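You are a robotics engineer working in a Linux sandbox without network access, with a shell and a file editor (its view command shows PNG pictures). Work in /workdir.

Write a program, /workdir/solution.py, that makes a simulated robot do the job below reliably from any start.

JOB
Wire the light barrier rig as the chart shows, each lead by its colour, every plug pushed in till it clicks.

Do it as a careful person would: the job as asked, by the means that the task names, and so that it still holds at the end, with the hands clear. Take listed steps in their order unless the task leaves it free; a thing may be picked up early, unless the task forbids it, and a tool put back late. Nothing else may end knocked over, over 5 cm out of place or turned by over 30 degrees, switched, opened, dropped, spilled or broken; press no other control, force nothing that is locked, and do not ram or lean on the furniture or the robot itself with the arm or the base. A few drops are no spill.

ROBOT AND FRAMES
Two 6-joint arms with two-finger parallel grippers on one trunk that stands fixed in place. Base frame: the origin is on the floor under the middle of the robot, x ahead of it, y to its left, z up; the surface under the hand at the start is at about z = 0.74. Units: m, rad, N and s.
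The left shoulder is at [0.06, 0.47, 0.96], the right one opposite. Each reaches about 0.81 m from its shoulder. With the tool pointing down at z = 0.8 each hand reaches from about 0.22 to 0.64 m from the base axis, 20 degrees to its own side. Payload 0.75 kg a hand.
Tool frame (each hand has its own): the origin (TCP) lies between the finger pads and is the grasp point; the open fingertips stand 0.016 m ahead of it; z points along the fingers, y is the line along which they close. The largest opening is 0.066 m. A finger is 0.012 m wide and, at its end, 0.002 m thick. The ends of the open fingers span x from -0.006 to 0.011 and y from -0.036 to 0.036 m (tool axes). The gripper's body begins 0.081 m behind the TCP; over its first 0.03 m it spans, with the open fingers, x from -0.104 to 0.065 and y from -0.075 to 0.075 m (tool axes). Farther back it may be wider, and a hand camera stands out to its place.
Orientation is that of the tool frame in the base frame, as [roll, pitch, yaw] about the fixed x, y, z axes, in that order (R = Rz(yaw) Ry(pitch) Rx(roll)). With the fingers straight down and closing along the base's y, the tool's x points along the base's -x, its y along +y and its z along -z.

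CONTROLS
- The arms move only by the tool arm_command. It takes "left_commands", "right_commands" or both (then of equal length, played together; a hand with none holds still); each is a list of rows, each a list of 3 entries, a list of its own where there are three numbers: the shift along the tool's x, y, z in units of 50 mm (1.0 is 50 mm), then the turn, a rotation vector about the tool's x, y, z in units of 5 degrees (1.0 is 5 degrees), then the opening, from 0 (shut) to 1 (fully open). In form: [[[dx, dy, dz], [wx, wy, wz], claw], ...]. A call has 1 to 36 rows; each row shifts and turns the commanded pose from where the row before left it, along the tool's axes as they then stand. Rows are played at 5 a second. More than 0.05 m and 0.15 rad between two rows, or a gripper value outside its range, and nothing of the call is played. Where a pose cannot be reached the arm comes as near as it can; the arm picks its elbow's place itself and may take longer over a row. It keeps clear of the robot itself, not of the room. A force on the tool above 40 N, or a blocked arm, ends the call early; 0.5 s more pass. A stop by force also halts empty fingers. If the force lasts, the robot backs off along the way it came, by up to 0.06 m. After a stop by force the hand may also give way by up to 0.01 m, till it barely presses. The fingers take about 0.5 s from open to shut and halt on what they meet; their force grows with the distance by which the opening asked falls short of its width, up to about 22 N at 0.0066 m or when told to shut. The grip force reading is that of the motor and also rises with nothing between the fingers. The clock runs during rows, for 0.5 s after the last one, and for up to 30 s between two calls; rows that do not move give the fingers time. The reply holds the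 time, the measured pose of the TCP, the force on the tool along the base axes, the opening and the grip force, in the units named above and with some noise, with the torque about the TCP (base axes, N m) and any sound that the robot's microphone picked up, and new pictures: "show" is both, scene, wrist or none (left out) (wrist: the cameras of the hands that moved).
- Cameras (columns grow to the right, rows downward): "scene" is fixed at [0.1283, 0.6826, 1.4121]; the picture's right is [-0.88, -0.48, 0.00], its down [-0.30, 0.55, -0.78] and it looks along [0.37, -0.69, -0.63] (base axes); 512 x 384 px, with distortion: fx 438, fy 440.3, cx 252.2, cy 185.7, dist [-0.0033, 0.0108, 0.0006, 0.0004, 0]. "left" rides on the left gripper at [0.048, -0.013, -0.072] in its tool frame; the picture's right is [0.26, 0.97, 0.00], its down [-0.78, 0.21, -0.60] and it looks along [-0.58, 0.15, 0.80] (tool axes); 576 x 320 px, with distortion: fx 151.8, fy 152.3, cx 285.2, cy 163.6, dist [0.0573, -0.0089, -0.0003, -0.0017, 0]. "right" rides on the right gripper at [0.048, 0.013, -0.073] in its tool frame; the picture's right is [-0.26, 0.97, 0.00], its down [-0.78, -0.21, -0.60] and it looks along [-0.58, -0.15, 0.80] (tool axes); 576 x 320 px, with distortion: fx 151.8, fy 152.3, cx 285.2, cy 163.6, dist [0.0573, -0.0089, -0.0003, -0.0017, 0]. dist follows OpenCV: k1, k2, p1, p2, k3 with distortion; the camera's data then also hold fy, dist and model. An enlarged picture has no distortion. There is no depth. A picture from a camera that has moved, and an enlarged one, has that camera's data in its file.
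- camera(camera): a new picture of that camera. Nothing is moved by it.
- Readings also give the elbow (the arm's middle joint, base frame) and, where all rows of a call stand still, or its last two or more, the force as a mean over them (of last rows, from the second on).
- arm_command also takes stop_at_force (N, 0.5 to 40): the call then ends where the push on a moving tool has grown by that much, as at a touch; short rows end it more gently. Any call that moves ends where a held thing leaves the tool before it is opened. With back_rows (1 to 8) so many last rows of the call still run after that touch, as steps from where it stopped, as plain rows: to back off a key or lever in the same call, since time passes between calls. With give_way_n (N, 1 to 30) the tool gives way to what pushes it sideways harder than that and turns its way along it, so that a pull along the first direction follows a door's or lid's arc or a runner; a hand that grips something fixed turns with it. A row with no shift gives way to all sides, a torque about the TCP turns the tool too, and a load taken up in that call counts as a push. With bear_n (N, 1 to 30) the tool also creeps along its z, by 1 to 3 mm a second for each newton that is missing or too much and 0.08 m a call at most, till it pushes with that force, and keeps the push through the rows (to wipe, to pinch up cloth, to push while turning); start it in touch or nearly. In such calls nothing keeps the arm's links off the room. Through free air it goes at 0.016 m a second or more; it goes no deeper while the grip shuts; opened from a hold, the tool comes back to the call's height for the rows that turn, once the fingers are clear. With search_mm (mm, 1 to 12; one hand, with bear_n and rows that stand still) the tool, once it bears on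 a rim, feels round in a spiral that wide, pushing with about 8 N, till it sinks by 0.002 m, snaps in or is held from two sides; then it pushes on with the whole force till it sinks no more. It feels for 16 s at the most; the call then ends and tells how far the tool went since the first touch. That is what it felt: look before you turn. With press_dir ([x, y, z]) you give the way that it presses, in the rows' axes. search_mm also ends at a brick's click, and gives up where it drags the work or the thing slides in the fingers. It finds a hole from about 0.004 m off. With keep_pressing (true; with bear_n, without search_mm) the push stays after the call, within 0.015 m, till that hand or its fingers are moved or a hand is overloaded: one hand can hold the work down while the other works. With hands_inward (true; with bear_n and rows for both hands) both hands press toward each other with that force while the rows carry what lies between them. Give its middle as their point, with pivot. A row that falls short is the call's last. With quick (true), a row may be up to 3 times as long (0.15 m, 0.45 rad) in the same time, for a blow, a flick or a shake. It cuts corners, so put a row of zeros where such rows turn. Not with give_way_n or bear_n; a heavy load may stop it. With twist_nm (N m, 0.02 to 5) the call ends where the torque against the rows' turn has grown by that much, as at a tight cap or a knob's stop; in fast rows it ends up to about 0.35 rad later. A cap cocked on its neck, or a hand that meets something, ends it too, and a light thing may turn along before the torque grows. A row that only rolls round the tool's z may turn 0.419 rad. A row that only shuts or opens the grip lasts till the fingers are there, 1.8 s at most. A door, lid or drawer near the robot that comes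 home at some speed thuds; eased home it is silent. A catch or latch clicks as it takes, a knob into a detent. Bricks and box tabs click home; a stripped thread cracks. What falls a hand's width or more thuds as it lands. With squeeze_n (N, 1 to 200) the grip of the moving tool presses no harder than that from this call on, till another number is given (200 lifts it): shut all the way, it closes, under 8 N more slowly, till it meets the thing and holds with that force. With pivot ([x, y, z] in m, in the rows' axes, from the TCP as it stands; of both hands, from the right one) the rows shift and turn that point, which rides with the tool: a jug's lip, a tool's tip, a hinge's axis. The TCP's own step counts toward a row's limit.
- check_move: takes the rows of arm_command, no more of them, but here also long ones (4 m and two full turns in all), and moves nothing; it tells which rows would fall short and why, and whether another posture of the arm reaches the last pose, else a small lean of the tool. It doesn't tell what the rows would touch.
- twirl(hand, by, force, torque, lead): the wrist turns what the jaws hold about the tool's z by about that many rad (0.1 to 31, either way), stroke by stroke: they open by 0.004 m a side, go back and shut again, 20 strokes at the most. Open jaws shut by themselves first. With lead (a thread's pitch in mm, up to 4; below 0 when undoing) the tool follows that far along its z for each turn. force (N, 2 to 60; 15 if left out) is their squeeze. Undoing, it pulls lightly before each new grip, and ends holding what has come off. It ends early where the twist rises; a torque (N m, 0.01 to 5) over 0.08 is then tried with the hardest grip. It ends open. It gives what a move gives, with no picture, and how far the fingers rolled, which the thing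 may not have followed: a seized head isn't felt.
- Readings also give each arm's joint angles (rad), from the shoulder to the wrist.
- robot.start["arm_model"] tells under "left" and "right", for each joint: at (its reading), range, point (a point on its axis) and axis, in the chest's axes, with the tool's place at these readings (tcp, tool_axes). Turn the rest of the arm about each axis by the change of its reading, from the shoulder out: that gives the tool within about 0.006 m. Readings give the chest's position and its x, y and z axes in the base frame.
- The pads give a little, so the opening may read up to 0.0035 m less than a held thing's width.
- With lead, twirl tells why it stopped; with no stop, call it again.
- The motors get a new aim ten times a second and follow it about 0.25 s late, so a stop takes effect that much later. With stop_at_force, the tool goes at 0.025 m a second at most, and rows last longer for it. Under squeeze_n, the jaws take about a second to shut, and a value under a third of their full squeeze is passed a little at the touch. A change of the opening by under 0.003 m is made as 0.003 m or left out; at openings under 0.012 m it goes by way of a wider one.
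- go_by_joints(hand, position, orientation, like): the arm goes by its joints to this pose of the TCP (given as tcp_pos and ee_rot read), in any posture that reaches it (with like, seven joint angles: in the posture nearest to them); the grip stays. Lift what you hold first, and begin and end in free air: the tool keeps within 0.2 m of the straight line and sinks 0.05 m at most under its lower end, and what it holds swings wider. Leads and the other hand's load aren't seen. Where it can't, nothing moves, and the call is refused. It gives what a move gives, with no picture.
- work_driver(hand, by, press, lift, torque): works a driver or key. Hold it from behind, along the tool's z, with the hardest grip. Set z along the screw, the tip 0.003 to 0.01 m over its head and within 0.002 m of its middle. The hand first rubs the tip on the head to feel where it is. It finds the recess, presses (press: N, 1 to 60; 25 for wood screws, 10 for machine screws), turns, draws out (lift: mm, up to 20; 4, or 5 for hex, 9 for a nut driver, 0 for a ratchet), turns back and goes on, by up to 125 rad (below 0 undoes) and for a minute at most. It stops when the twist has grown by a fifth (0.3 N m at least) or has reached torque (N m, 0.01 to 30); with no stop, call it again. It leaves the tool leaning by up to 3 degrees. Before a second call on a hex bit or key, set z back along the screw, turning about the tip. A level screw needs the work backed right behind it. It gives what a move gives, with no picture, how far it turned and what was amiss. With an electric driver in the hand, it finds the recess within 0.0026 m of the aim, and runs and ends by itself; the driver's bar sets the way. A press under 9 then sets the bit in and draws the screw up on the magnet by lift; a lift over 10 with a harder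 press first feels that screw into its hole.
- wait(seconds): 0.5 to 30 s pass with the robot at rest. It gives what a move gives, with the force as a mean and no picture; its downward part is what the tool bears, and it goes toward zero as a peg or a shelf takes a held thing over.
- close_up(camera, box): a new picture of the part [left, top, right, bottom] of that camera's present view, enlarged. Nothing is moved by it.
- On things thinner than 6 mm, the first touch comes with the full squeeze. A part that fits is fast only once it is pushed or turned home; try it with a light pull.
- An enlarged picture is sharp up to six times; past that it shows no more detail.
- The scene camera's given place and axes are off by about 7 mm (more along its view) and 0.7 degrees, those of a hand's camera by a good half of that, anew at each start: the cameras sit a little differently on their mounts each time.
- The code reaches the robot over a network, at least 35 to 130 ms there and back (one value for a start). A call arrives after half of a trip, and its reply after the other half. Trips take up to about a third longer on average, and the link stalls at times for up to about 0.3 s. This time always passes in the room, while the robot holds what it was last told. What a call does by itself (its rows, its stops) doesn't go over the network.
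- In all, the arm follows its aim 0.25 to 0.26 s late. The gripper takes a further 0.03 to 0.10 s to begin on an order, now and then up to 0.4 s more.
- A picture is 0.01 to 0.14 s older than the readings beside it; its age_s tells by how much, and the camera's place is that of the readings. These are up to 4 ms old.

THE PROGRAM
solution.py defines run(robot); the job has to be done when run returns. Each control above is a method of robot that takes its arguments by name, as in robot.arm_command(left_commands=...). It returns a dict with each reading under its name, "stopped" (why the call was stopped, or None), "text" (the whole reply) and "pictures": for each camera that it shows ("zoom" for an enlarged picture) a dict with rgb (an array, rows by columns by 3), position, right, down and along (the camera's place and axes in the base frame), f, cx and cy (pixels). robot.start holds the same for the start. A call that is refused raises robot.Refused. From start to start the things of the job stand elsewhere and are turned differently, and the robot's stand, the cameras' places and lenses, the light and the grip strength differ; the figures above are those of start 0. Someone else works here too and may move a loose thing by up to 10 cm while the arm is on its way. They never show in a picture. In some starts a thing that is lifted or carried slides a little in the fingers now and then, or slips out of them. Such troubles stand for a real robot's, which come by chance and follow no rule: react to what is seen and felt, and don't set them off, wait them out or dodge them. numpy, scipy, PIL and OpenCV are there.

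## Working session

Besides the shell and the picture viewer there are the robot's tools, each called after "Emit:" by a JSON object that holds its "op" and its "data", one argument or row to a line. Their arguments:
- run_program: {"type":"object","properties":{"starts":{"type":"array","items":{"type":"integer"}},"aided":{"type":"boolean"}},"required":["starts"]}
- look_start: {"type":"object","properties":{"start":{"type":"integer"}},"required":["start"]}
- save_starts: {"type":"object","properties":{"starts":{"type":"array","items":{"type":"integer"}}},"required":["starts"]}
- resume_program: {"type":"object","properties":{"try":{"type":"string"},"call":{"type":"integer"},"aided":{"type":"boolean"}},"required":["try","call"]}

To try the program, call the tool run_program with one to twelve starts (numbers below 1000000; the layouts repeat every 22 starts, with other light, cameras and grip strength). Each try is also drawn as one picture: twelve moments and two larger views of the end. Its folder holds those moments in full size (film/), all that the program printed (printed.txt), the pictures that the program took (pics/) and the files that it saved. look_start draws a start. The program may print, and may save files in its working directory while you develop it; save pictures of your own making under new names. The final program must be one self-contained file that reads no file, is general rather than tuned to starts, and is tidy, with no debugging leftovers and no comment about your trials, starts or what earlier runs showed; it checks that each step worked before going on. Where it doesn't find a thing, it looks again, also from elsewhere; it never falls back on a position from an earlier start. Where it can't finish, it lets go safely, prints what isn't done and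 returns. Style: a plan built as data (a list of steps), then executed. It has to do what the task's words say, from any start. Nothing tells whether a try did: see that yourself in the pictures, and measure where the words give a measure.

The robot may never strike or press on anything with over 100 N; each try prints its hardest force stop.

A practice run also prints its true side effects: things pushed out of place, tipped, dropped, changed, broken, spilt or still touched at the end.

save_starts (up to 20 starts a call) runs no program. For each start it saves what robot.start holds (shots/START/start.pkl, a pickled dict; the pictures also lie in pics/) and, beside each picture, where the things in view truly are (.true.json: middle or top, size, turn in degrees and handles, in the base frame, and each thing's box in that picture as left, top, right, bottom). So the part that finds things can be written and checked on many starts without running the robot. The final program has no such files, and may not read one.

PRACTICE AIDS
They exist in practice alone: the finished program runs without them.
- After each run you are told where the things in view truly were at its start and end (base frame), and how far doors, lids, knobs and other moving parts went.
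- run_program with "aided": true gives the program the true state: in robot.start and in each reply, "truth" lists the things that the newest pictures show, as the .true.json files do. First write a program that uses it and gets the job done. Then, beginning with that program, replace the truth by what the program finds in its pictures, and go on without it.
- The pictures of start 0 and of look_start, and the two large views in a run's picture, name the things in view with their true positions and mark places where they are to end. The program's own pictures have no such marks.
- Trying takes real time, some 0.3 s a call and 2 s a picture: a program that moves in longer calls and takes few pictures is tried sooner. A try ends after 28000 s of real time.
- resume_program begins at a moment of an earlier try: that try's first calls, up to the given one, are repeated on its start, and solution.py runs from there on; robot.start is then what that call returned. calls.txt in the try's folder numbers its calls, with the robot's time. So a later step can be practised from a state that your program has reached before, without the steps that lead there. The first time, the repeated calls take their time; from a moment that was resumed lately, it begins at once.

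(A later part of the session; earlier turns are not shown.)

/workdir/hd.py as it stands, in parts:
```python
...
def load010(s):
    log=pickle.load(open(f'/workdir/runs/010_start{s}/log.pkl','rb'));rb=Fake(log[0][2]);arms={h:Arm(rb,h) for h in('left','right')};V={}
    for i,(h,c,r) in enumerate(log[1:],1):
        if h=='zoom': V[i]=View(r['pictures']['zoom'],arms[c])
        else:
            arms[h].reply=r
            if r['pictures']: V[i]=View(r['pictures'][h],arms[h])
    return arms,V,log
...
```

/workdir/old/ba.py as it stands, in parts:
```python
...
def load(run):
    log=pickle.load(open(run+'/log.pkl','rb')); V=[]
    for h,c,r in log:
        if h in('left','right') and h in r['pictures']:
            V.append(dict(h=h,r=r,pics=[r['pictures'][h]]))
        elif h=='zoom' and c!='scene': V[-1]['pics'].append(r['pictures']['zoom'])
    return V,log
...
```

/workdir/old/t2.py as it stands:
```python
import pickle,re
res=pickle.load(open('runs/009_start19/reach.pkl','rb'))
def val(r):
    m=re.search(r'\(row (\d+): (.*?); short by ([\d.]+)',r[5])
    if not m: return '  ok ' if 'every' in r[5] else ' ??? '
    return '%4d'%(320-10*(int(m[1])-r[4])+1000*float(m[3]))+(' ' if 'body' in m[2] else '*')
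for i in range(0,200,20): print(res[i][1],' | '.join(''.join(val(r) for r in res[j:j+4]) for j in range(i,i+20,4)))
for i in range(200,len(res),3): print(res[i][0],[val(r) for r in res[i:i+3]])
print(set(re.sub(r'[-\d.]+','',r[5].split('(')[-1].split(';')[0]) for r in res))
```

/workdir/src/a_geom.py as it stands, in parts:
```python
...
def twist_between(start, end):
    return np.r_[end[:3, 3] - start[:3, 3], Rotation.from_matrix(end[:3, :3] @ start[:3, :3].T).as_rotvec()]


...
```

```bash
cd /workdir && cat src/e_plugs.py; cat hd.py ed.py vis.py; cat solution.py | tail -150
```

```text
# --------------------------------------------------------------------------------- the plugs
# A plug's pose has its origin at the tip and its x along the way that the plug points.

class Map:
    """A patch of the table seen from above, with what each spot of it looks like."""

    def __init__(self, views, pose, length, width, cell):
        self.pose, self.cell = pose, cell
        self.grid = plane_grid(pose[:3, 3], pose[:3, 0], pose[:3, 1], length, width, cell)
        image, self.seen, self.eyes = mosaic(views, self.grid)
        self.image = image  #dev
        mat = classify(image, 255)["mat"] * self.seen
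        window = (int(0.08 / cell),) * 2
        ground = (cv2.blur(image[..., 1] * mat, window) + 0.01 * MAT_COLOUR[1]) / (cv2.blur(mat, window) + 0.01)
        self.kinds = {name: likeness * self.seen for name, likeness in classify(image, ground).items()}

    def share(self, kinds, points):
        """How much of the table at these points looks like one of the kinds."""
        cells = placed(inv(self.pose), points)[None, :, :2] / self.cell + (np.array(self.seen.shape[::-1]) - 1) / 2
        return sum(cv2.remap(self.kinds[kind], cells.astype(np.float32), None, cv2.INTER_LINEAR).mean()
                   for kind in kinds)

    def plugs(self, colour):
        """The poses of what looks like a plug of that colour, the likeliest first."""
        span = np.arange(-int(30 * MM / self.cell), int(30 * MM / self.cell) + 1) * self.cell
        x, y = np.meshgrid(span, span)
        middle, turns, scores = (BODY_FRONT + BODY_BACK) / 2, np.arange(0, 360, 7.5) * DEG, []
        for turn in turns:
            back, aside = middle - x * np.cos(turn) - y * np.sin(turn), abs(y * np.cos(turn) - x * np.sin(turn))

            def patch(first, last, inner, outer):
                inside = np.minimum.reduce([back - first, last - back, aside - inner, outer - aside])
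                weights = ramp(inside, -self.cell / 2, self.cell / 2)
                return weights / weights.sum()

            body = patch(BODY_FRONT, BODY_BACK, -1, PLUG_RADIUS - MM)
            flanks = patch(BODY_FRONT, BODY_BACK, PLUG_RADIUS + 2 * MM, PLUG_RADIUS + 6 * MM)
            nut = patch(NUT_FRONT, BODY_FRONT - MM, -1, PLUG_RADIUS - 2 * MM)
            scores.append(cv2.filter2D(self.kinds[colour], -1, body - 0.7 * flanks - 0.3 * nut)
                          + 0.4 * cv2.filter2D(self.kinds["bright"], -1, nut))
        best, score, found = np.argmax(scores, axis=0), np.max(scores, axis=0), []
        while score.max() > 0.55 and len(found) < 4:
            cell = np.unravel_index(score.argmax(), score.shape)
            DEBUG.append(score.max())  #dev
            direction = self.pose[:3, :3] @ heading(turns[best[cell]])
            found.append(pointing(self.grid[cell] + middle * direction, direction))
            local = placed(inv(found[-1]), self.grid)
            score[(abs(local[..., 0] + middle) < 25 * MM) & (abs(local[..., 1]) < 11 * MM)] = 0
        DEBUG.append(-score.max())  #dev
        return found


def on_plug(pose, eye, back, share, radius=PLUG_RADIUS):
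    """Points on the plug's mantle, so far back from the tip and so far round toward the contour seen from eye."""
    local = placed(inv(pose), eye)
    angle = np.arctan2(local[2], local[1]) + share * np.arccos(PLUG_RADIUS / norm(local[1:]))
    return placed(pose, np.column_stack([-back, radius * np.cos(angle), radius * np.sin(angle)]))


def fit_plug(view, guess, colour, spread):
    """The pose of the plug near the guess, or None if there is none.

    spread is how far it may be off: along, aside and up (mm), in pitch and in yaw (degrees).
    """
    spread = np.multiply(spread, [MM, MM, MM, DEG, DEG])
    pivot = frame([-(BODY_FRONT + BODY_BACK) / 2, 0, 0])
    mat = classify(view.rgb, 255)["mat"] * ramp(view.rgb[..., 1], 60, 80) > 0.5
    kinds = classify(cv2.GaussianBlur(view.rgb, (0, 0), 2), np.median(np.r_[view.rgb[mat, 1], MAT_COLOUR[1]]))

    def posed(state):
        return guess @ nudged(pivot, np.insert(state, 3, 0)) @ inv(pivot)

    def look(kind, states, backs, shares, radius=PLUG_RADIUS):
        back, share = lattice(np.multiply(backs, MM), shares).T

        def spots(state):
            return on_plug(posed(state), view.origin, back, share, radius)

        motions = np.array([spots(step) - spots(-step) for step in np.diag(spread)]) / 2
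        pixels = view.project(spots(0 * spread) + np.tensordot(states / spread, motions, 1))
        return view.sample(pixels, kinds[kind]).mean(1)

    def likeness(states):
        body = look(colour, states, (23.5, 26, 32, 40, 46, 50), (-0.6, -0.3, 0, 0.3, 0.6))
        nut = [(12.5, 15, 18, 20.5), (-0.4, -0.2, 0, 0.2, 0.4)]
        flanks = look(colour, states, (26, 34, 42, 46, 50), (-1, 1), PLUG_RADIUS + 2 * MM)
        return body - 0.5 * flanks + 0.5 * (look("bright", states, *nut) - look(colour, states, *nut))

    steps = [np.arange(-int(2.5 * size / step), int(2.5 * size / step) + 1) * step
             for size, step in zip(spread, [1.5 * MM, 1.5 * MM, 3 * MM, 8 * DEG, 5 * DEG])]
    trials = lattice(*steps)
    state = trials[(likeness(trials) - 0.02 * ((trials / spread) ** 2).sum(1)).argmax()]

    sides = lattice(np.linspace(NUT_FRONT + 1.5 * MM, BODY_BACK - 3 * MM, 22), [-1, 1])
    back, share = np.vstack([sides, lattice([NUT_FRONT, BODY_FRONT], np.linspace(-0.75, 0.75, 11))]).T
    free = view.shows_freely(on_plug(posed(state), view.origin, back, share), margin=0)
    back, share = back[free], share[free]
    if len(back) < 20:
        return None

    def outline(trial):
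        points, lengthwise = on_plug(posed(trial), view.origin, back, share), abs(share) == 1
        further = on_plug(posed(trial), view.origin, back + MM * lengthwise, share + 0.01 * ~lengthwise)
        return points, unit(further - points)

    state, support = snap_outline(view, view.rgb, outline, state, spread, np.array([2, 1.2, 0.6, 0.4]) * MM)
    DEBUG.append((view, outline(state)[0], state, support, likeness(state[None])[0]))  #dev
    return posed(state) if support > 0.45 and likeness(state[None])[0] > 0.5 else None

import pickle,glob,sys,time,copy
from vis import *
import vis
np.set_printoptions(suppress=True,linewidth=200,precision=3)
for _f in sorted(glob.glob('/workdir/src/*.py')): exec(compile(open(_f).read(),_f,'exec'))
class Fake:
    def __init__(s,start): s.start=start
def load010(s):
    log=pickle.load(open(f'/workdir/runs/010_start{s}/log.pkl','rb'));rb=Fake(log[0][2]);arms={h:Arm(rb,h) for h in('left','right')};V={}
    for i,(h,c,r) in enumerate(log[1:],1):
        if h=='zoom': V[i]=View(r['pictures']['zoom'],arms[c])
        else:
            arms[h].reply=r
            if r['pictures']: V[i]=View(r['pictures'][h],arms[h])
    return arms,V,log
S010=[23,25,26,28,29,30,35,19,20,21,31,32]
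def sub(f,a,b,n=1):
    f='/workdir/src/'+f+'.py' if '.' not in f else f
    s=open(f).read();assert s.count(a)>=1 and (n==0 or s.count(a)==n),(f,a,s.count(a));open(f,'w').write(s.replace(a,b))
def cut(f,a,b,new):
    f='/workdir/src/'+f+'.py';s=open(f).read();i=s.index(a);j=s.index(b,i+1) if b else len(s);open(f,'w').write(s[:i]+new+s[j:])
import numpy as np, cv2
def grid(ims,out,cols=3,scale=1.0,labels=None):
    ims=[cv2.resize(np.ascontiguousarray(i if i.ndim==3 else np.dstack([i]*3)).astype(np.uint8),None,fx=scale,fy=scale,interpolation=cv2.INTER_AREA if scale<=1 else cv2.INTER_CUBIC) for i in ims]
    w=max(i.shape[1] for i in ims);h=max(i.shape[0] for i in ims)
    M=np.zeros((h*((len(ims)+cols-1)//cols),w*cols,3),np.uint8)
    for k,i in enumerate(ims):
        cv2.putText(i,str(labels[k] if labels else k),(2,12),0,0.45,(255,0,255),1)
        M[h*(k//cols):h*(k//cols)+i.shape[0],w*(k%cols):w*(k%cols)+i.shape[1]]=i
    cv2.imwrite(out,M[...,::-1])
import numpy as np, pickle, time, os, cv2
from scipy.spatial.transform import Rotation as Rot
def pose(r,h): return np.array(r[h+'_tcp_pos']), Rot.from_euler('xyz',r[h+'_ee_rot']).as_matrix()
def rows_to(p0,R0,p1,R1,claw,step=0.03,turn=0.12):
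    w=Rot.from_matrix(R0.T@R1).as_rotvec()
    n=int(max(1,np.ceil(np.linalg.norm(p1-p0)/step),np.ceil(np.linalg.norm(w)/turn)))
    rows=[];R=R0
    for i in range(n):
        rows.append([list(map(float,R.T@(p1-p0)/n/0.05)),list(map(float,np.degrees(w/n)/5)),claw]); R=R@Rot.from_rotvec(w/n).as_matrix()
    return rows
DOWN=np.diag([-1.,1,-1])
def ori(yaw,pitch,roll=0):
    return Rot.from_euler('z',yaw,degrees=True).as_matrix()@Rot.from_euler('x',roll,degrees=True).as_matrix()@Rot.from_euler('y',-pitch,degrees=True).as_matrix()@DOWN
class Dev:
    def __init__(s,robot):
        s.robot=robot; s.r=robot.start; s.log=[('start',None,s.r)]
        s.cmd={h:pose(s.r,h) for h in ('left','right')}
        s.claw={h:(1.0 if s.r[h+'_opening']>0.06 else 0.0) for h in s.cmd}
    def go(s,h,p,R,claw=None,show='none',still=0,step=0.03,**kw):
        p=np.array(p,float)
        if claw is not None: s.claw[h]=claw
        rows=rows_to(*s.cmd[h],p,R,s.claw[h],step)+[[[0,0,0],[0,0,0],s.claw[h]]]*still
        r=s.robot.arm_command(**{h+'_commands':rows},show=show,**kw)
        s.cmd[h]=(p,R); q,Q=pose(r,h); s.r=r
        print(h,r['clock'],'to',p.round(4),'err',np.round((q-p)*1000,1),np.round(np.degrees(Rot.from_matrix(Q@R.T).as_rotvec()),1),'F',r[h+'_contact_force'],'open',r[h+'_opening'],r[h+'_grasp_force'],r['stopped'],s.extra(r))
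        s.log.append((h,(p,R),r))
        return r
    def extra(s,r):
        return [l for l in r['text'].split('\n') if not l.startswith(('clock','left_','right_','chest','left joints','right joints','stops so'))]
    def zoom(s,c,box):
        z=s.robot.close_up(camera=c,box=box);s.log.append(('zoom',c,z)); return z
    def save(s): pickle.dump(s.log,open('log.pkl','wb'))
def zoom_at(d,h,X,half):
    p=d.robot.camera(camera=h)['pictures'][h]
    q=np.array([p['right'],p['down'],p['along']])@(np.array(X)-p['position']);x=q[:2]/q[2];r2=x@x;x=x*(1+.0573*r2-.0089*r2*r2)*p['f']+[p['cx'],p['cy']]
    x=np.clip(x,[half,half/1.8],[576-half,320-half/1.8])
    return d.zoom(h,[int(x[0]-half),int(x[1]-half/1.8),int(x[0]+half),int(x[1]+half/1.8)])
class Chain:
    def __init__(s,start,h):
        m=start['arm_model'][h];s.k=[i for i,a in enumerate(m['axis']) if np.any(a)]
        s.axis=np.array(m['axis'])[s.k];s.axis/=np.linalg.norm(s.axis,axis=1)[:,None]
        s.pt=np.array(m['point'])[s.k]+start['chest position'];s.at=np.array(m['at'])[s.k]
        s.tcp=np.array(m['tcp'])+start['chest position'];s.R=Rot.from_matrix(np.array(m['tool_axes']).T).as_matrix()
    def fk(s,q):
        R=np.eye(3);t=np.zeros(3);A=[];P=[]
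        for a,p,Q in zip(s.axis,s.pt,Rot.from_rotvec(s.axis*(q-s.at)[:,None]).as_matrix()):
            A.append(R@a);P.append(R@p+t);t=t+R@(p-Q@p);R=R@Q
        p=R@s.tcp+t;A=np.array(A)
        return p,R@s.R,np.vstack([np.cross(A,p-np.array(P)).T,A.T])
    def ik(s,p,R,q):
        for i in range(20):
            a,B,J=s.fk(q);q=q+np.linalg.solve(J.T@J+1e-6*np.eye(6),J.T@np.r_[p-a,Rot.from_matrix(R@B.T).as_rotvec()])
        return q
import sys
def run(robot):
    sys.stdout=open('out.txt','w',buffering=1)
    d=Dev(robot)
    h='left'
    R=ori(2,15);p=np.array([0.537,0.3307,0.7763]);d.cmd[h]=(p,R)
    C=Chain(START,h);K=np.array([70,220,300,70,135,10])
    def tr(r): 
        t=[t for t in r['truth'] if t['name']=='yellow plug'][-1]; print('     ',t['centre'],t['tilt'],d.r['left_tcp_pos'],d.r['chest position'][0],d.r['chest axes'][0][2],d.r.get('heard')); return np.array(t['centre'])
    p=p+[.006,0,0];r=d.go(h,p,R,0.0);p0=np.array(r['left_tcp_pos'])
    J=C.fk(np.array(r[h+'_joint angles'])[C.k])[2];n=np.array([1,.03,0]);c=J@(J[:3].T@n/K);print(c*1e3)
    for F in [4,8,10,12,12,12,12,12,14,14,14,14,14,16,16,16,16,16,18,18,18,18,20,20,10,0,-10,-20,-26,-30,-34,-38,-42,-46]:
        adv=(d.r['left_tcp_pos']-p0)@n
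        print(F,end=' ')
        d.go(h,p+adv*n+c[:3]*F,Rot.from_rotvec(c[3:]*F).as_matrix()@R,0.0,still=0); tr(d.zoom(h,[200,130,350,213]))
        if d.r['stopped']: break
    d.save()
START= {'arm_model': {'left': {'at': [1.04318, 0.15516, 0.0, 1.26205, 0.0, 1.74079, 1.03847], 'range': [[-3.05433, 3.05433], [-1.81514, 1.22173], [0.0, 0.0], [0.03491, 3.10669], [-3.05433, 3.05433], [-1.8326, 2.19911], [-3.05433, 3.05433]], 'point': [[0.06, 0.47, -0.0481], [0.06, 0.47, 0.0], [0.06, 0.47, 0.0], [0.1129, 0.3791, 0.2872], [0.2124, 0.2084, 0.3178], [0.2622, 0.123, 0.3331], [0.2613, 0.1244, 0.2284]], 'axis': [[0.0, 0.0, -1.0], [0.864, 0.5034, 0.0], [0.0, 0.0, 0.0], [0.864, 0.5034, 0.0], [-0.4975, 0.8539, -0.1531], [0.864, 0.5034, 0.0001], [0.0081, -0.0141, 0.9999]], 'slides': [False, False, False, False, False, False, False], 'tcp': [0.2606, 0.1258, 0.1334], 'tool_axes': [[-1.0, 0.0039, 0.0074], [0.004, 0.9999, 0.014], [-0.0073, 0.0141, -0.9999]]}, 'right': {'at': [0.9238, 0.36739, 0.0, 1.24983, 0.00087, 1.5399, 0.91857], 'range': [[-3.05433, 3.05433], [-1.81514, 1.22173], [0.0, 0.0], [0.03491, 3.10669], [-3.05433, 3.05433], [-1.8326, 2.19911], [-3.05433, 3.05433]], 'point': [[0.06, -0.47, -0.048], [0.06, -0.47, 0.0], [0.06, -0.47, 0.0], [0.1585, -0.3397, 0.2586], [0.2789, -0.1803, 0.2493], [0.3391, -0.1006, 0.2447], [0.3381, -0.1018, 0.1399]], 'axis': [[0.0, 0.0, 1.0], [-0.7979, 0.6028, 0.0], [0.0, 0.0, 0.0], [-0.7979, 0.6028, 0.0], [0.6022, 0.797, -0.0464], [-0.7978, 0.6029, 0.0008], [-0.01, -0.0119, -0.9999]], 'slides': [False, False, False, False, False, False, False], 'tcp': [0.3372, -0.103, 0.0449], 'tool_axes': [[-0.9999, -0.0042, 0.0093], [-0.0044, 0.9999, -0.0118], [-0.0092, -0.0119, -0.9999]]}}, 'chest position': [0.0, -0.0, 0.9601]}
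```

View /workdir/start0/pics/000_scene.png

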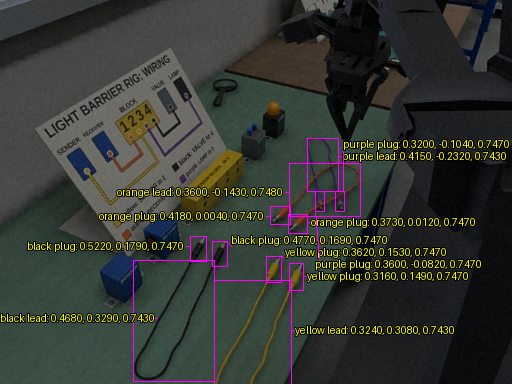

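```bash
cd /workdir && ls shots/0 shots/0/pics; python -c "
import json
for t in json.load(open('shots/0/pics/000_scene.true.json')): print(t)
" | cut -c1-300; cat t2.py; ls old v runs
```

```text
shots/0:
pics
start.pkl

shots/0/pics:
000_left.json
000_left.png
000_left.true.json
000_right.json
000_right.png
000_right.true.json
000_scene.json
000_scene.png
000_scene.true.json
time_s
things
from hd import *
np.set_printoptions(precision=1)
ims=[]
for s in S010:
    arms,V,log=load010(s)
    for h,o in (('left',0),('right',20)):
        a=arms[h];a.look_wide=lambda:[V[9+o],V[10+o]];balance_colours(a)
        a.mount_twist[:3]=camera_shift([V[k+o] for k in (2,8,11,15,19)])
    for v in V.values(): v.rgb*=v.arm.colour_gain;v.locate()
    t=time.time();m=Map([V[k] for k in (3,4,9,10,23,24,29,30)],frame([.35,0,LYING_HEIGHT]),.44,1.1,1.5*MM);t1=time.time()-t
    im=np.clip(m.image,0,255).astype(np.uint8).copy();out=[]
    for c in COLOURS:
        DEBUG.clear()
        for p in m.plugs(c):
            u=(placed(inv(m.pose),placed(p,[[-.065,0,0],[0.01,0,0]]))[:,:2]/m.cell+(np.array(m.seen.shape[::-1])-1)/2).astype(int)
            cv2.arrowedLine(im,tuple(map(int,u[0])),tuple(map(int,u[1])),(255,0,0),1)
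        out.append((np.array(DEBUG)*100).astype(int).tolist())
    print(s,out,'%.1f %.1f'%(t1,time.time()-t),arms['left'].colour_gain*100,arms['right'].colour_gain*100);ims.append(im)
vis.grid(ims,'v/a.png',6,0.95)
old:
a_geom.py
ba.py
geo.py
t1.py
t2.py
t3.py
t4.py
t5.py
t6.py
t7.py
t8.py
t9.py

runs:
003_start0
004_start0
004_start1
004_start20
004_start4
005_start0
006_start0
007_start0
008_start0
009_start19
010_start19
010_start20
010_start21
010_start23
010_start25
010_start26
010_start28
010_start29
010_start30
010_start31
010_start32
010_start35
011_start0
011_start1
011_start4
012_start0
013_start0
014_start0
015_start0
016_start0
017_start0

v:
a.png
fing.pkl
s0.png
scenes0.png
scenes1.png
scenes2.png
scenes3.png
```

View /workdir/v/a.png

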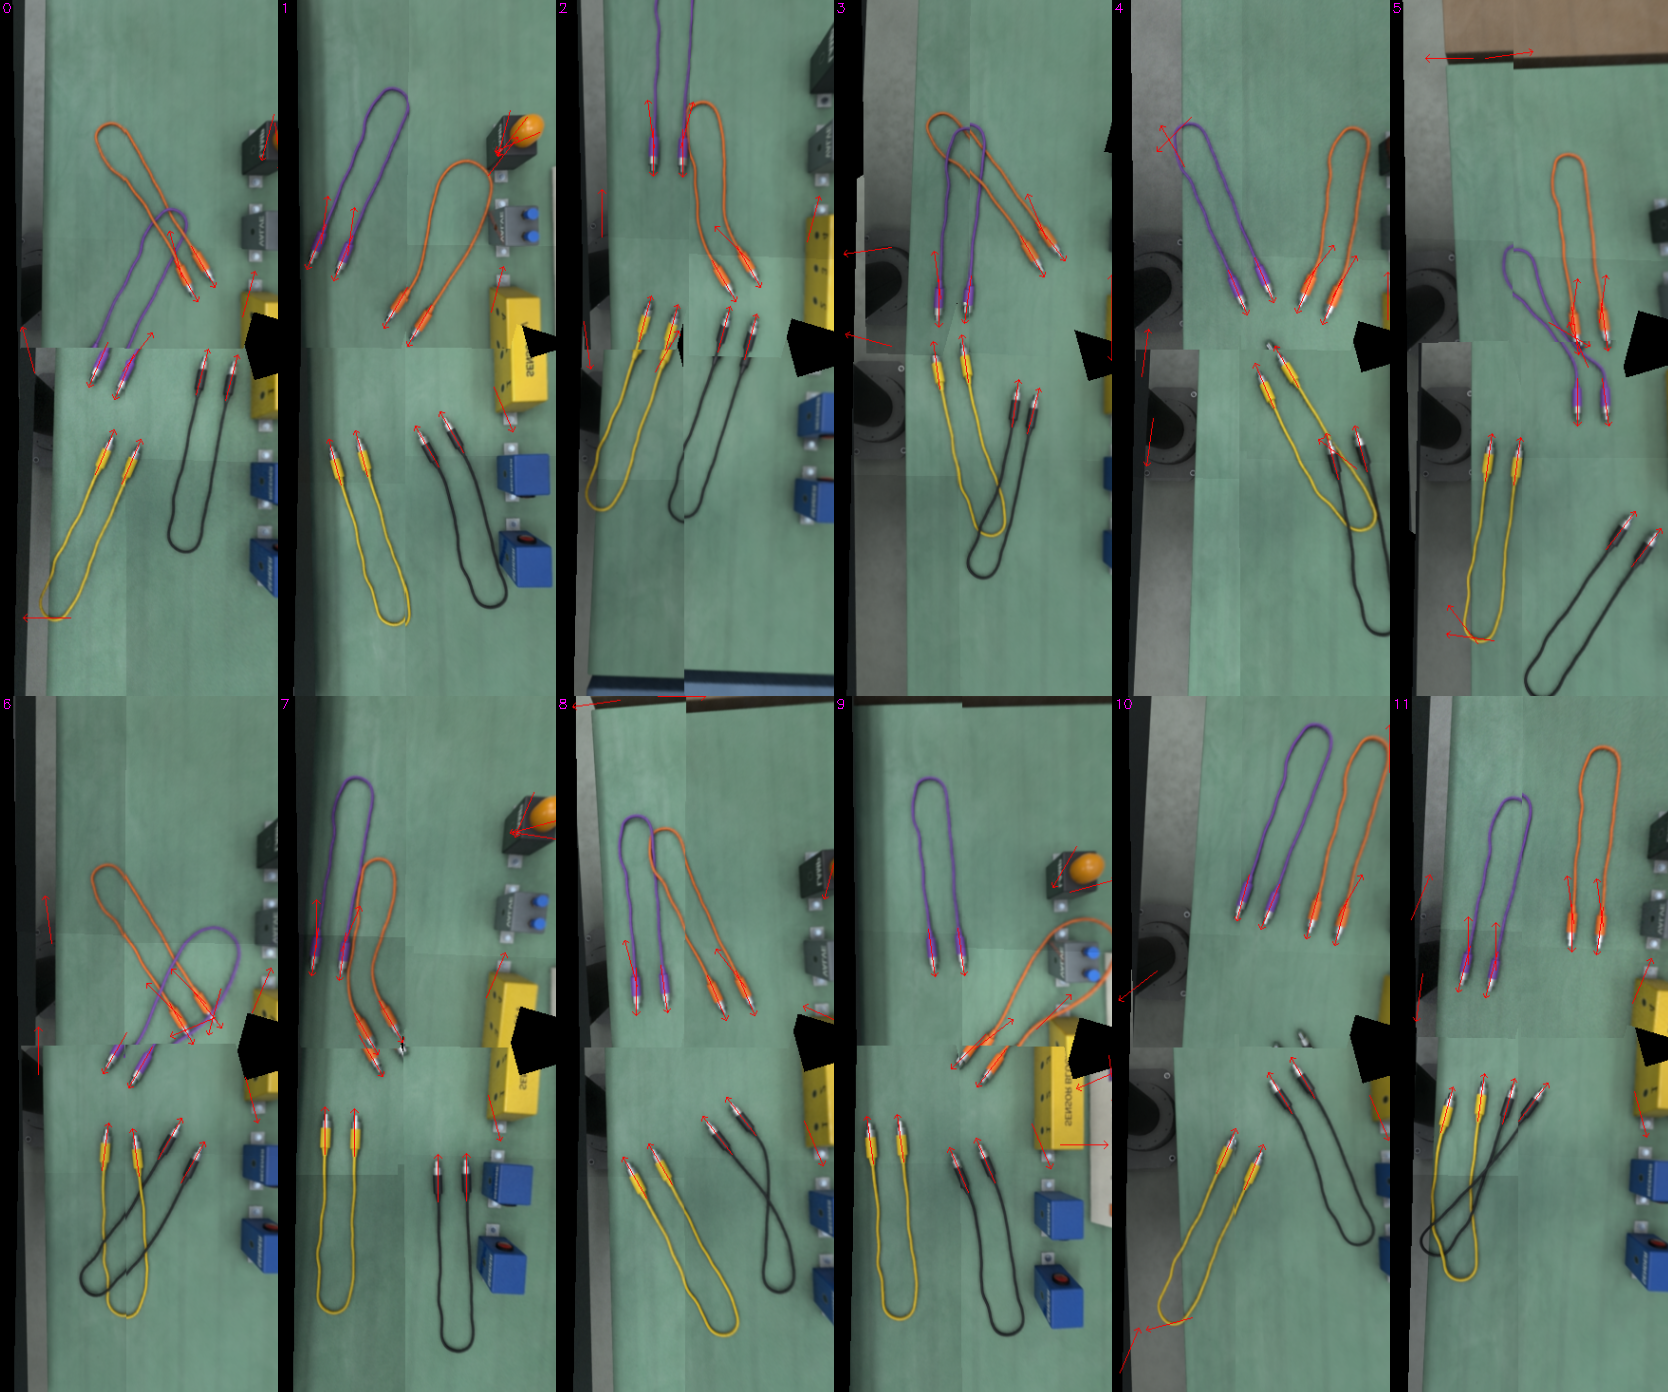

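```bash
cd /workdir && python -c "
import json
for t in json.load(open('shots/0/pics/000_scene.true.json'))['things']: print(t)
" | cut -c1-260; cat > lay.py <<'E'
import json,numpy as np
def things(s):
    out={}
    for c in ('scene','left','right'):
        for t in json.load(open(f'/workdir/shots/{s}/pics/000_{c}.true.json'))['things']:
            p=t.get('centre',t.get('top'))
            out[(t['name'],tuple(np.round(p,3)))]=t
    return list(out.values())
if __name__=='__main__':
  for s in range(22):
    T=things(s);print(s,' '.join('%s(%d,%d)'%(t['name'][0],t['centre'][0]*1e3,t['centre'][1]*1e3) for t in sorted(T,key=lambda t:t['name']) if 'plug' in t['name']),'| B',[np.round(t.get('centre',t.get('top')),3)[:2].tolist() for t in T if 'block' in t['name']])
E
python lay.py
```

```text
{'name': 'yellow lead', 'centre': [0.324, 0.308, 0.743], 'corners': [[0.294, 0.416, 0.742], [0.313, 0.179, 0.747], [0.359, 0.184, 0.747], [0.328, 0.422, 0.742]], 'top_z': 0.747, 'box': [214, 280, 291, 385]}
{'name': 'yellow plug', 'centre': [0.316, 0.149, 0.747], 'size': [0.015, 0.015, 0.065], 'yaw': 178.0, 'tilt': 90, 'foot_top_z': [0.74, 0.755], 'box': [289, 263, 303, 290]}
{'name': 'yellow plug', 'centre': [0.362, 0.153, 0.747], 'size': [0.015, 0.015, 0.065], 'yaw': 16.0, 'tilt': 90, 'foot_top_z': [0.74, 0.755], 'box': [266, 256, 281, 282]}
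{'name': 'orange lead', 'centre': [0.36, -0.143, 0.748], 'corners': [[0.313, -0.23, 0.742], [0.368, -0.244, 0.745], [0.413, -0.026, 0.747], [0.368, -0.018, 0.747]], 'top_z': 0.758, 'box': [289, 163, 360, 216]}
{'name': 'orange plug', 'centre': [0.373, 0.012, 0.747], 'size': [0.015, 0.015, 0.065], 'yaw': 164.0, 'tilt': 90, 'foot_top_z': [0.74, 0.755], 'box': [288, 214, 307, 233]}
{'name': 'orange plug', 'centre': [0.418, 0.004, 0.747], 'size': [0.015, 0.015, 0.065], 'yaw': -7.0, 'tilt': 90, 'foot_top_z': [0.739, 0.755], 'box': [270, 206, 290, 224]}
{'name': 'black lead', 'centre': [0.468, 0.329, 0.743], 'corners': [[0.427, 0.433, 0.742], [0.471, 0.199, 0.747], [0.516, 0.208, 0.747], [0.462, 0.445, 0.742]], 'top_z': 0.747, 'box': [133, 260, 214, 381]}
{'name': 'black plug', 'centre': [0.477, 0.169, 0.747], 'size': [0.015, 0.015, 0.065], 'yaw': 180.0, 'tilt': 90, 'foot_top_z': [0.74, 0.755], 'box': [212, 241, 227, 266]}
{'name': 'black plug', 'centre': [0.522, 0.179, 0.747], 'size': [0.015, 0.015, 0.065], 'yaw': -176.0, 'tilt': 90, 'foot_top_z': [0.74, 0.755], 'box': [190, 236, 206, 261]}
{'name': 'purple lead', 'centre': [0.415, -0.232, 0.743], 'corners': [[0.335, -0.131, 0.747], [0.451, -0.336, 0.742], [0.483, -0.32, 0.742], [0.375, -0.109, 0.747]], 'top_z': 0.747, 'box': [307, 138, 338, 191]}
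{'name': 'purple plug', 'centre': [0.32, -0.104, 0.747], 'size': [0.015, 0.015, 0.065], 'yaw': -158.0, 'tilt': 90, 'foot_top_z': [0.74, 0.755], 'box': [335, 191, 344, 211]}
{'name': 'purple plug', 'centre': [0.36, -0.082, 0.747], 'size': [0.015, 0.015, 0.065], 'yaw': 36.0, 'tilt': 90, 'foot_top_z': [0.74, 0.755], 'box': [315, 191, 324, 211]}
0 b(477,169) b(522,179) o(373,12) o(418,4) p(320,-104) p(360,-82) y(316,149) y(362,153) | B []
1 b(437,45) b(482,53) o(425,-113) o(452,-135) p(274,19) p(316,39) y(284,167) y(327,185) | B []
2 b(369,19) b(405,47) o(380,-125) o(417,-154) p(276,-99) p(317,-111) y(266,87) y(312,91) | B []
3 b(359,166) b(399,145) o(320,-64) o(357,-38) p(237,-143) y(211,192) y(256,180) | B []
4 b(385,-6) b(429,6) o(384,-93) o(424,-116) p(275,-291) p(321,-288) y(258,-18) y(302,-5) | B []
5 b(377,65) b(421,79) o(446,-43) o(487,-62) p(318,-163) p(365,-157) y(324,178) y(368,192) | B []
6 b(422,100) b(449,112) o(442,-151) o(469,-175) p(299,-77) p(345,-77) y(300,43) y(344,31) | B []
7 b(470,155) b(515,141) o(445,-101) o(486,-82) p(333,-100) p(375,-117) y(362,43) y(397,11) | B []
8 b(481,271) b(519,297) o(427,-61) o(473,-63) p(420,62) p(465,62) y(276,155) y(322,162) | B []
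9 b(415,67) b(453,42) o(441,-181) o(486,-173) p(329,-201) p(373,-189) y(324,163) y(365,183) | B []
10 b(315,96) b(353,102) o(407,-167) o(453,-166) p(244,-100) p(289,-93) y(219,114) y(272,94) | B []
11 b(470,140) b(515,135) o(458,-189) o(504,-184) p(299,-77) p(344,-85) y(324,26) y(368,11) | B []
12 b(431,91) b(468,64) o(401,-40) o(441,-19) p(279,-52) p(325,-50) y(238,93) y(284,88) | B []
13 b(398,174) b(435,211) o(401,-38) o(439,-63) p(316,33) p(355,56) y(298,187) y(348,195) | B []
14 b(392,122) b(435,109) o(309,-111) o(349,-118) p(218,-19) p(262,-19) y(215,140) y(262,139) | B []
15 b(463,152) b(507,167) o(454,-153) o(499,-146) p(317,-167) p(360,-185) y(317,167) y(360,185) | B []
16 b(419,189) b(465,184) o(436,-78) o(476,-58) p(285,-134) p(331,-139) y(285,197) y(328,215) | B []
17 b(434,67) b(479,57) o(387,-128) o(427,-145) p(286,-164) p(332,-160) y(262,-48) y(309,-48) | B []
18 b(430,81) b(472,65) o(378,-142) o(423,-131) p(363,-21) p(401,-45) y(238,89) y(282,76) | B []
19 b(394,214) b(440,209) o(275,12) o(314,-11) p(187,-114) p(233,-110) y(212,143) y(259,142) | B []
20 b(380,140) b(419,112) o(373,-84) o(418,-89) p(245,-90) p(291,-92) y(246,207) y(288,188) | B []
21 b(347,200) b(389,182) o(361,3) o(398,29) p(283,-147) p(328,-151) y(211,154) y(257,151) | B []
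```

```bash
cd /workdir && cat > t3.py <<'E'
from hd import *
np.set_printoptions(precision=2)
arms,V,log=load010(23)
M0=None
for k,v in V.items():
    if v.arm.side!='left':continue
    M=inv(v.read_tool)@v.read_pose
    if M0 is None:M0=inv(v.arm.lens.read_tool)@v.arm.lens.read_pose
    print(k,log[k][0],twist_between(np.eye(4),M@inv(M0))*1e3)
print({k:v for k,v in log[2][2]['pictures']['zoom'].items() if k!='rgb'})
print([k for k in log[1][2]],log[1][2]['text'][-300:])
E
python t3.py; cut -c1-150 runs/017_start0/out.txt | head -60 | awk 'NR%2==0 || NR<4' | cut -c1-90
```

```text
2 left [-0.11  0.43 -0.06  0.4  -1.24  1.21]
3 zoom [-0.11  0.43 -0.06  0.4  -1.24  1.21]
4 zoom [-0.11  0.43 -0.06  0.4  -1.24  1.21]
5 zoom [-0.11  0.43 -0.06  0.4  -1.24  1.21]
6 left [-0.15  0.5  -0.29 -0.07  0.06  1.49]
7 zoom [-0.16  0.5  -0.29 -0.08  0.01  1.49]
8 left [ 0.45  0.29 -0.26 -0.25 -0.5  -0.43]
9 zoom [ 0.45  0.32 -0.27 -0.41 -0.6  -0.74]
10 zoom [ 0.45  0.33 -0.27 -0.48 -0.69 -0.82]
11 left [ 0.49  0.5  -0.42 -1.59 -1.24 -0.92]
12 zoom [ 0.47  0.48 -0.43 -1.62 -1.41 -0.48]
13 zoom [ 0.53  0.48 -0.36 -1.63 -1.49 -0.33]
14 zoom [ 0.53  0.48 -0.36 -1.63 -1.49 -0.33]
15 left [ 0.9   0.2  -0.64 -1.13 -1.77 -0.86]
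16 zoom [ 0.96  0.15 -0.59 -0.79 -1.94 -0.33]
17 zoom [ 0.96  0.14 -0.59 -0.72 -1.99 -0.19]
18 zoom [ 0.97  0.23 -0.61 -0.73 -1.97 -0.08]
19 left [ 0.83  0.38 -0.39 -1.06  0.17 -0.73]
20 zoom [ 0.73  0.29 -0.42 -0.9   0.14 -1.01]
left 30.9 to [0.543  0.3307 0.7763] err [-0.4 -4.7  9.6] [-1.1 -0.5  0.3] F [-14.6, 4.6, 3
[ 1.1429883   0.87210844  0.78461784 -0.60363066 -3.19327538  1.66952942]
4 left 31.7 to [0.5476 0.3342 0.7794] err [-3.9 -8.   6.5] [-0.9  0.4 -0.3] F [-9.0, 0.9, 
      [0.537, 0.323, 0.775] 92 [0.5437, 0.3262, 0.7859] 0.0 0.0 None
      [0.538, 0.323, 0.775] 92 [0.5449, 0.3263, 0.7861] -0.0001 0.0001 None
      [0.539, 0.323, 0.775] 91 [0.5461, 0.3264, 0.786] -0.0001 0.0001 None
      [0.54, 0.323, 0.775] 91 [0.5471, 0.3263, 0.7856] -0.0002 0.0003 None
      [0.54, 0.323, 0.775] 91 [0.5472, 0.3263, 0.7856] -0.0002 0.0003 None
      [0.54, 0.323, 0.775] 91 [0.5473, 0.3263, 0.7857] -0.0002 0.0003 None
      [0.54, 0.323, 0.775] 91 [0.5473, 0.3263, 0.7857] -0.0002 0.0003 None
      [0.54, 0.323, 0.775] 91 [0.5474, 0.3263, 0.7857] -0.0003 0.0003 None
      [0.54, 0.323, 0.775] 91 [0.5475, 0.3263, 0.7857] -0.0003 0.0003 None
      [0.54, 0.323, 0.775] 91 [0.5477, 0.3263, 0.786] -0.0003 0.0003 None
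      [0.541, 0.323, 0.775] 91 [0.5478, 0.3263, 0.786] -0.0003 0.0003 None
      [0.541, 0.323, 0.775] 91 [0.5479, 0.3263, 0.786] -0.0003 0.0004 None
      [0.541, 0.323, 0.775] 91 [0.548, 0.3263, 0.786] -0.0003 0.0004 None
      [0.541, 0.323, 0.775] 91 [0.5482, 0.3263, 0.7859] -0.0003 0.0004 None
      [0.541, 0.323, 0.775] 91 [0.5484, 0.3265, 0.7859] -0.0004 0.0004 None
      [0.541, 0.323, 0.775] 91 [0.5485, 0.3265, 0.7859] -0.0004 0.0004 None
      [0.541, 0.323, 0.775] 91 [0.5485, 0.3265, 0.7859] -0.0004 0.0005 None
      [0.541, 0.323, 0.775] 91 [0.5486, 0.3265, 0.7858] -0.0004 0.0005 None
      [0.541, 0.323, 0.775] 91 [0.5488, 0.3266, 0.7859] -0.0004 0.0004 None
      [0.545, 0.324, 0.776] 91 [0.5513, 0.3268, 0.786] -0.0001 0.0001 snap
      [0.545, 0.324, 0.776] 91 [0.5528, 0.3269, 0.786] -0.0003 0.0004 None
      [0.545, 0.324, 0.776] 91 [0.5529, 0.3269, 0.786] -0.0004 0.0005 None
      [0.545, 0.324, 0.776] 90 [0.553, 0.3269, 0.7861] -0.0004 0.0005 None
      [0.545, 0.324, 0.776] 90 [0.5531, 0.327, 0.7861] -0.0004 0.0005 None
      [0.545, 0.324, 0.776] 90 [0.553, 0.3271, 0.7862] -0.0003 0.0004 None
      [0.545, 0.324, 0.776] 90 [0.5528, 0.3271, 0.7863] -0.0001 0.0002 None
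      [0.545, 0.324, 0.776] 90 [0.5527, 0.3271, 0.7864] 0.0 0.0001 None
      [0.545, 0.324, 0.775] 93 [0.552, 0.3271, 0.7856] 0.0001 -0.0001 None
      [0.545, 0.323, 0.774] 95 [0.5515, 0.3269, 0.7849] 0.0001 -0.0001 NoneTraceback (most recent call last):
  File "/workdir/t3.py", line 10, in <module>
    print({k:v for k,v in log[2][2]['pictures']['zoom'].items() if k!='rgb'})
                          ~~~~~~~~~~~~~~~~~~~~~^^^^^^^^
KeyError: 'zoom'
```

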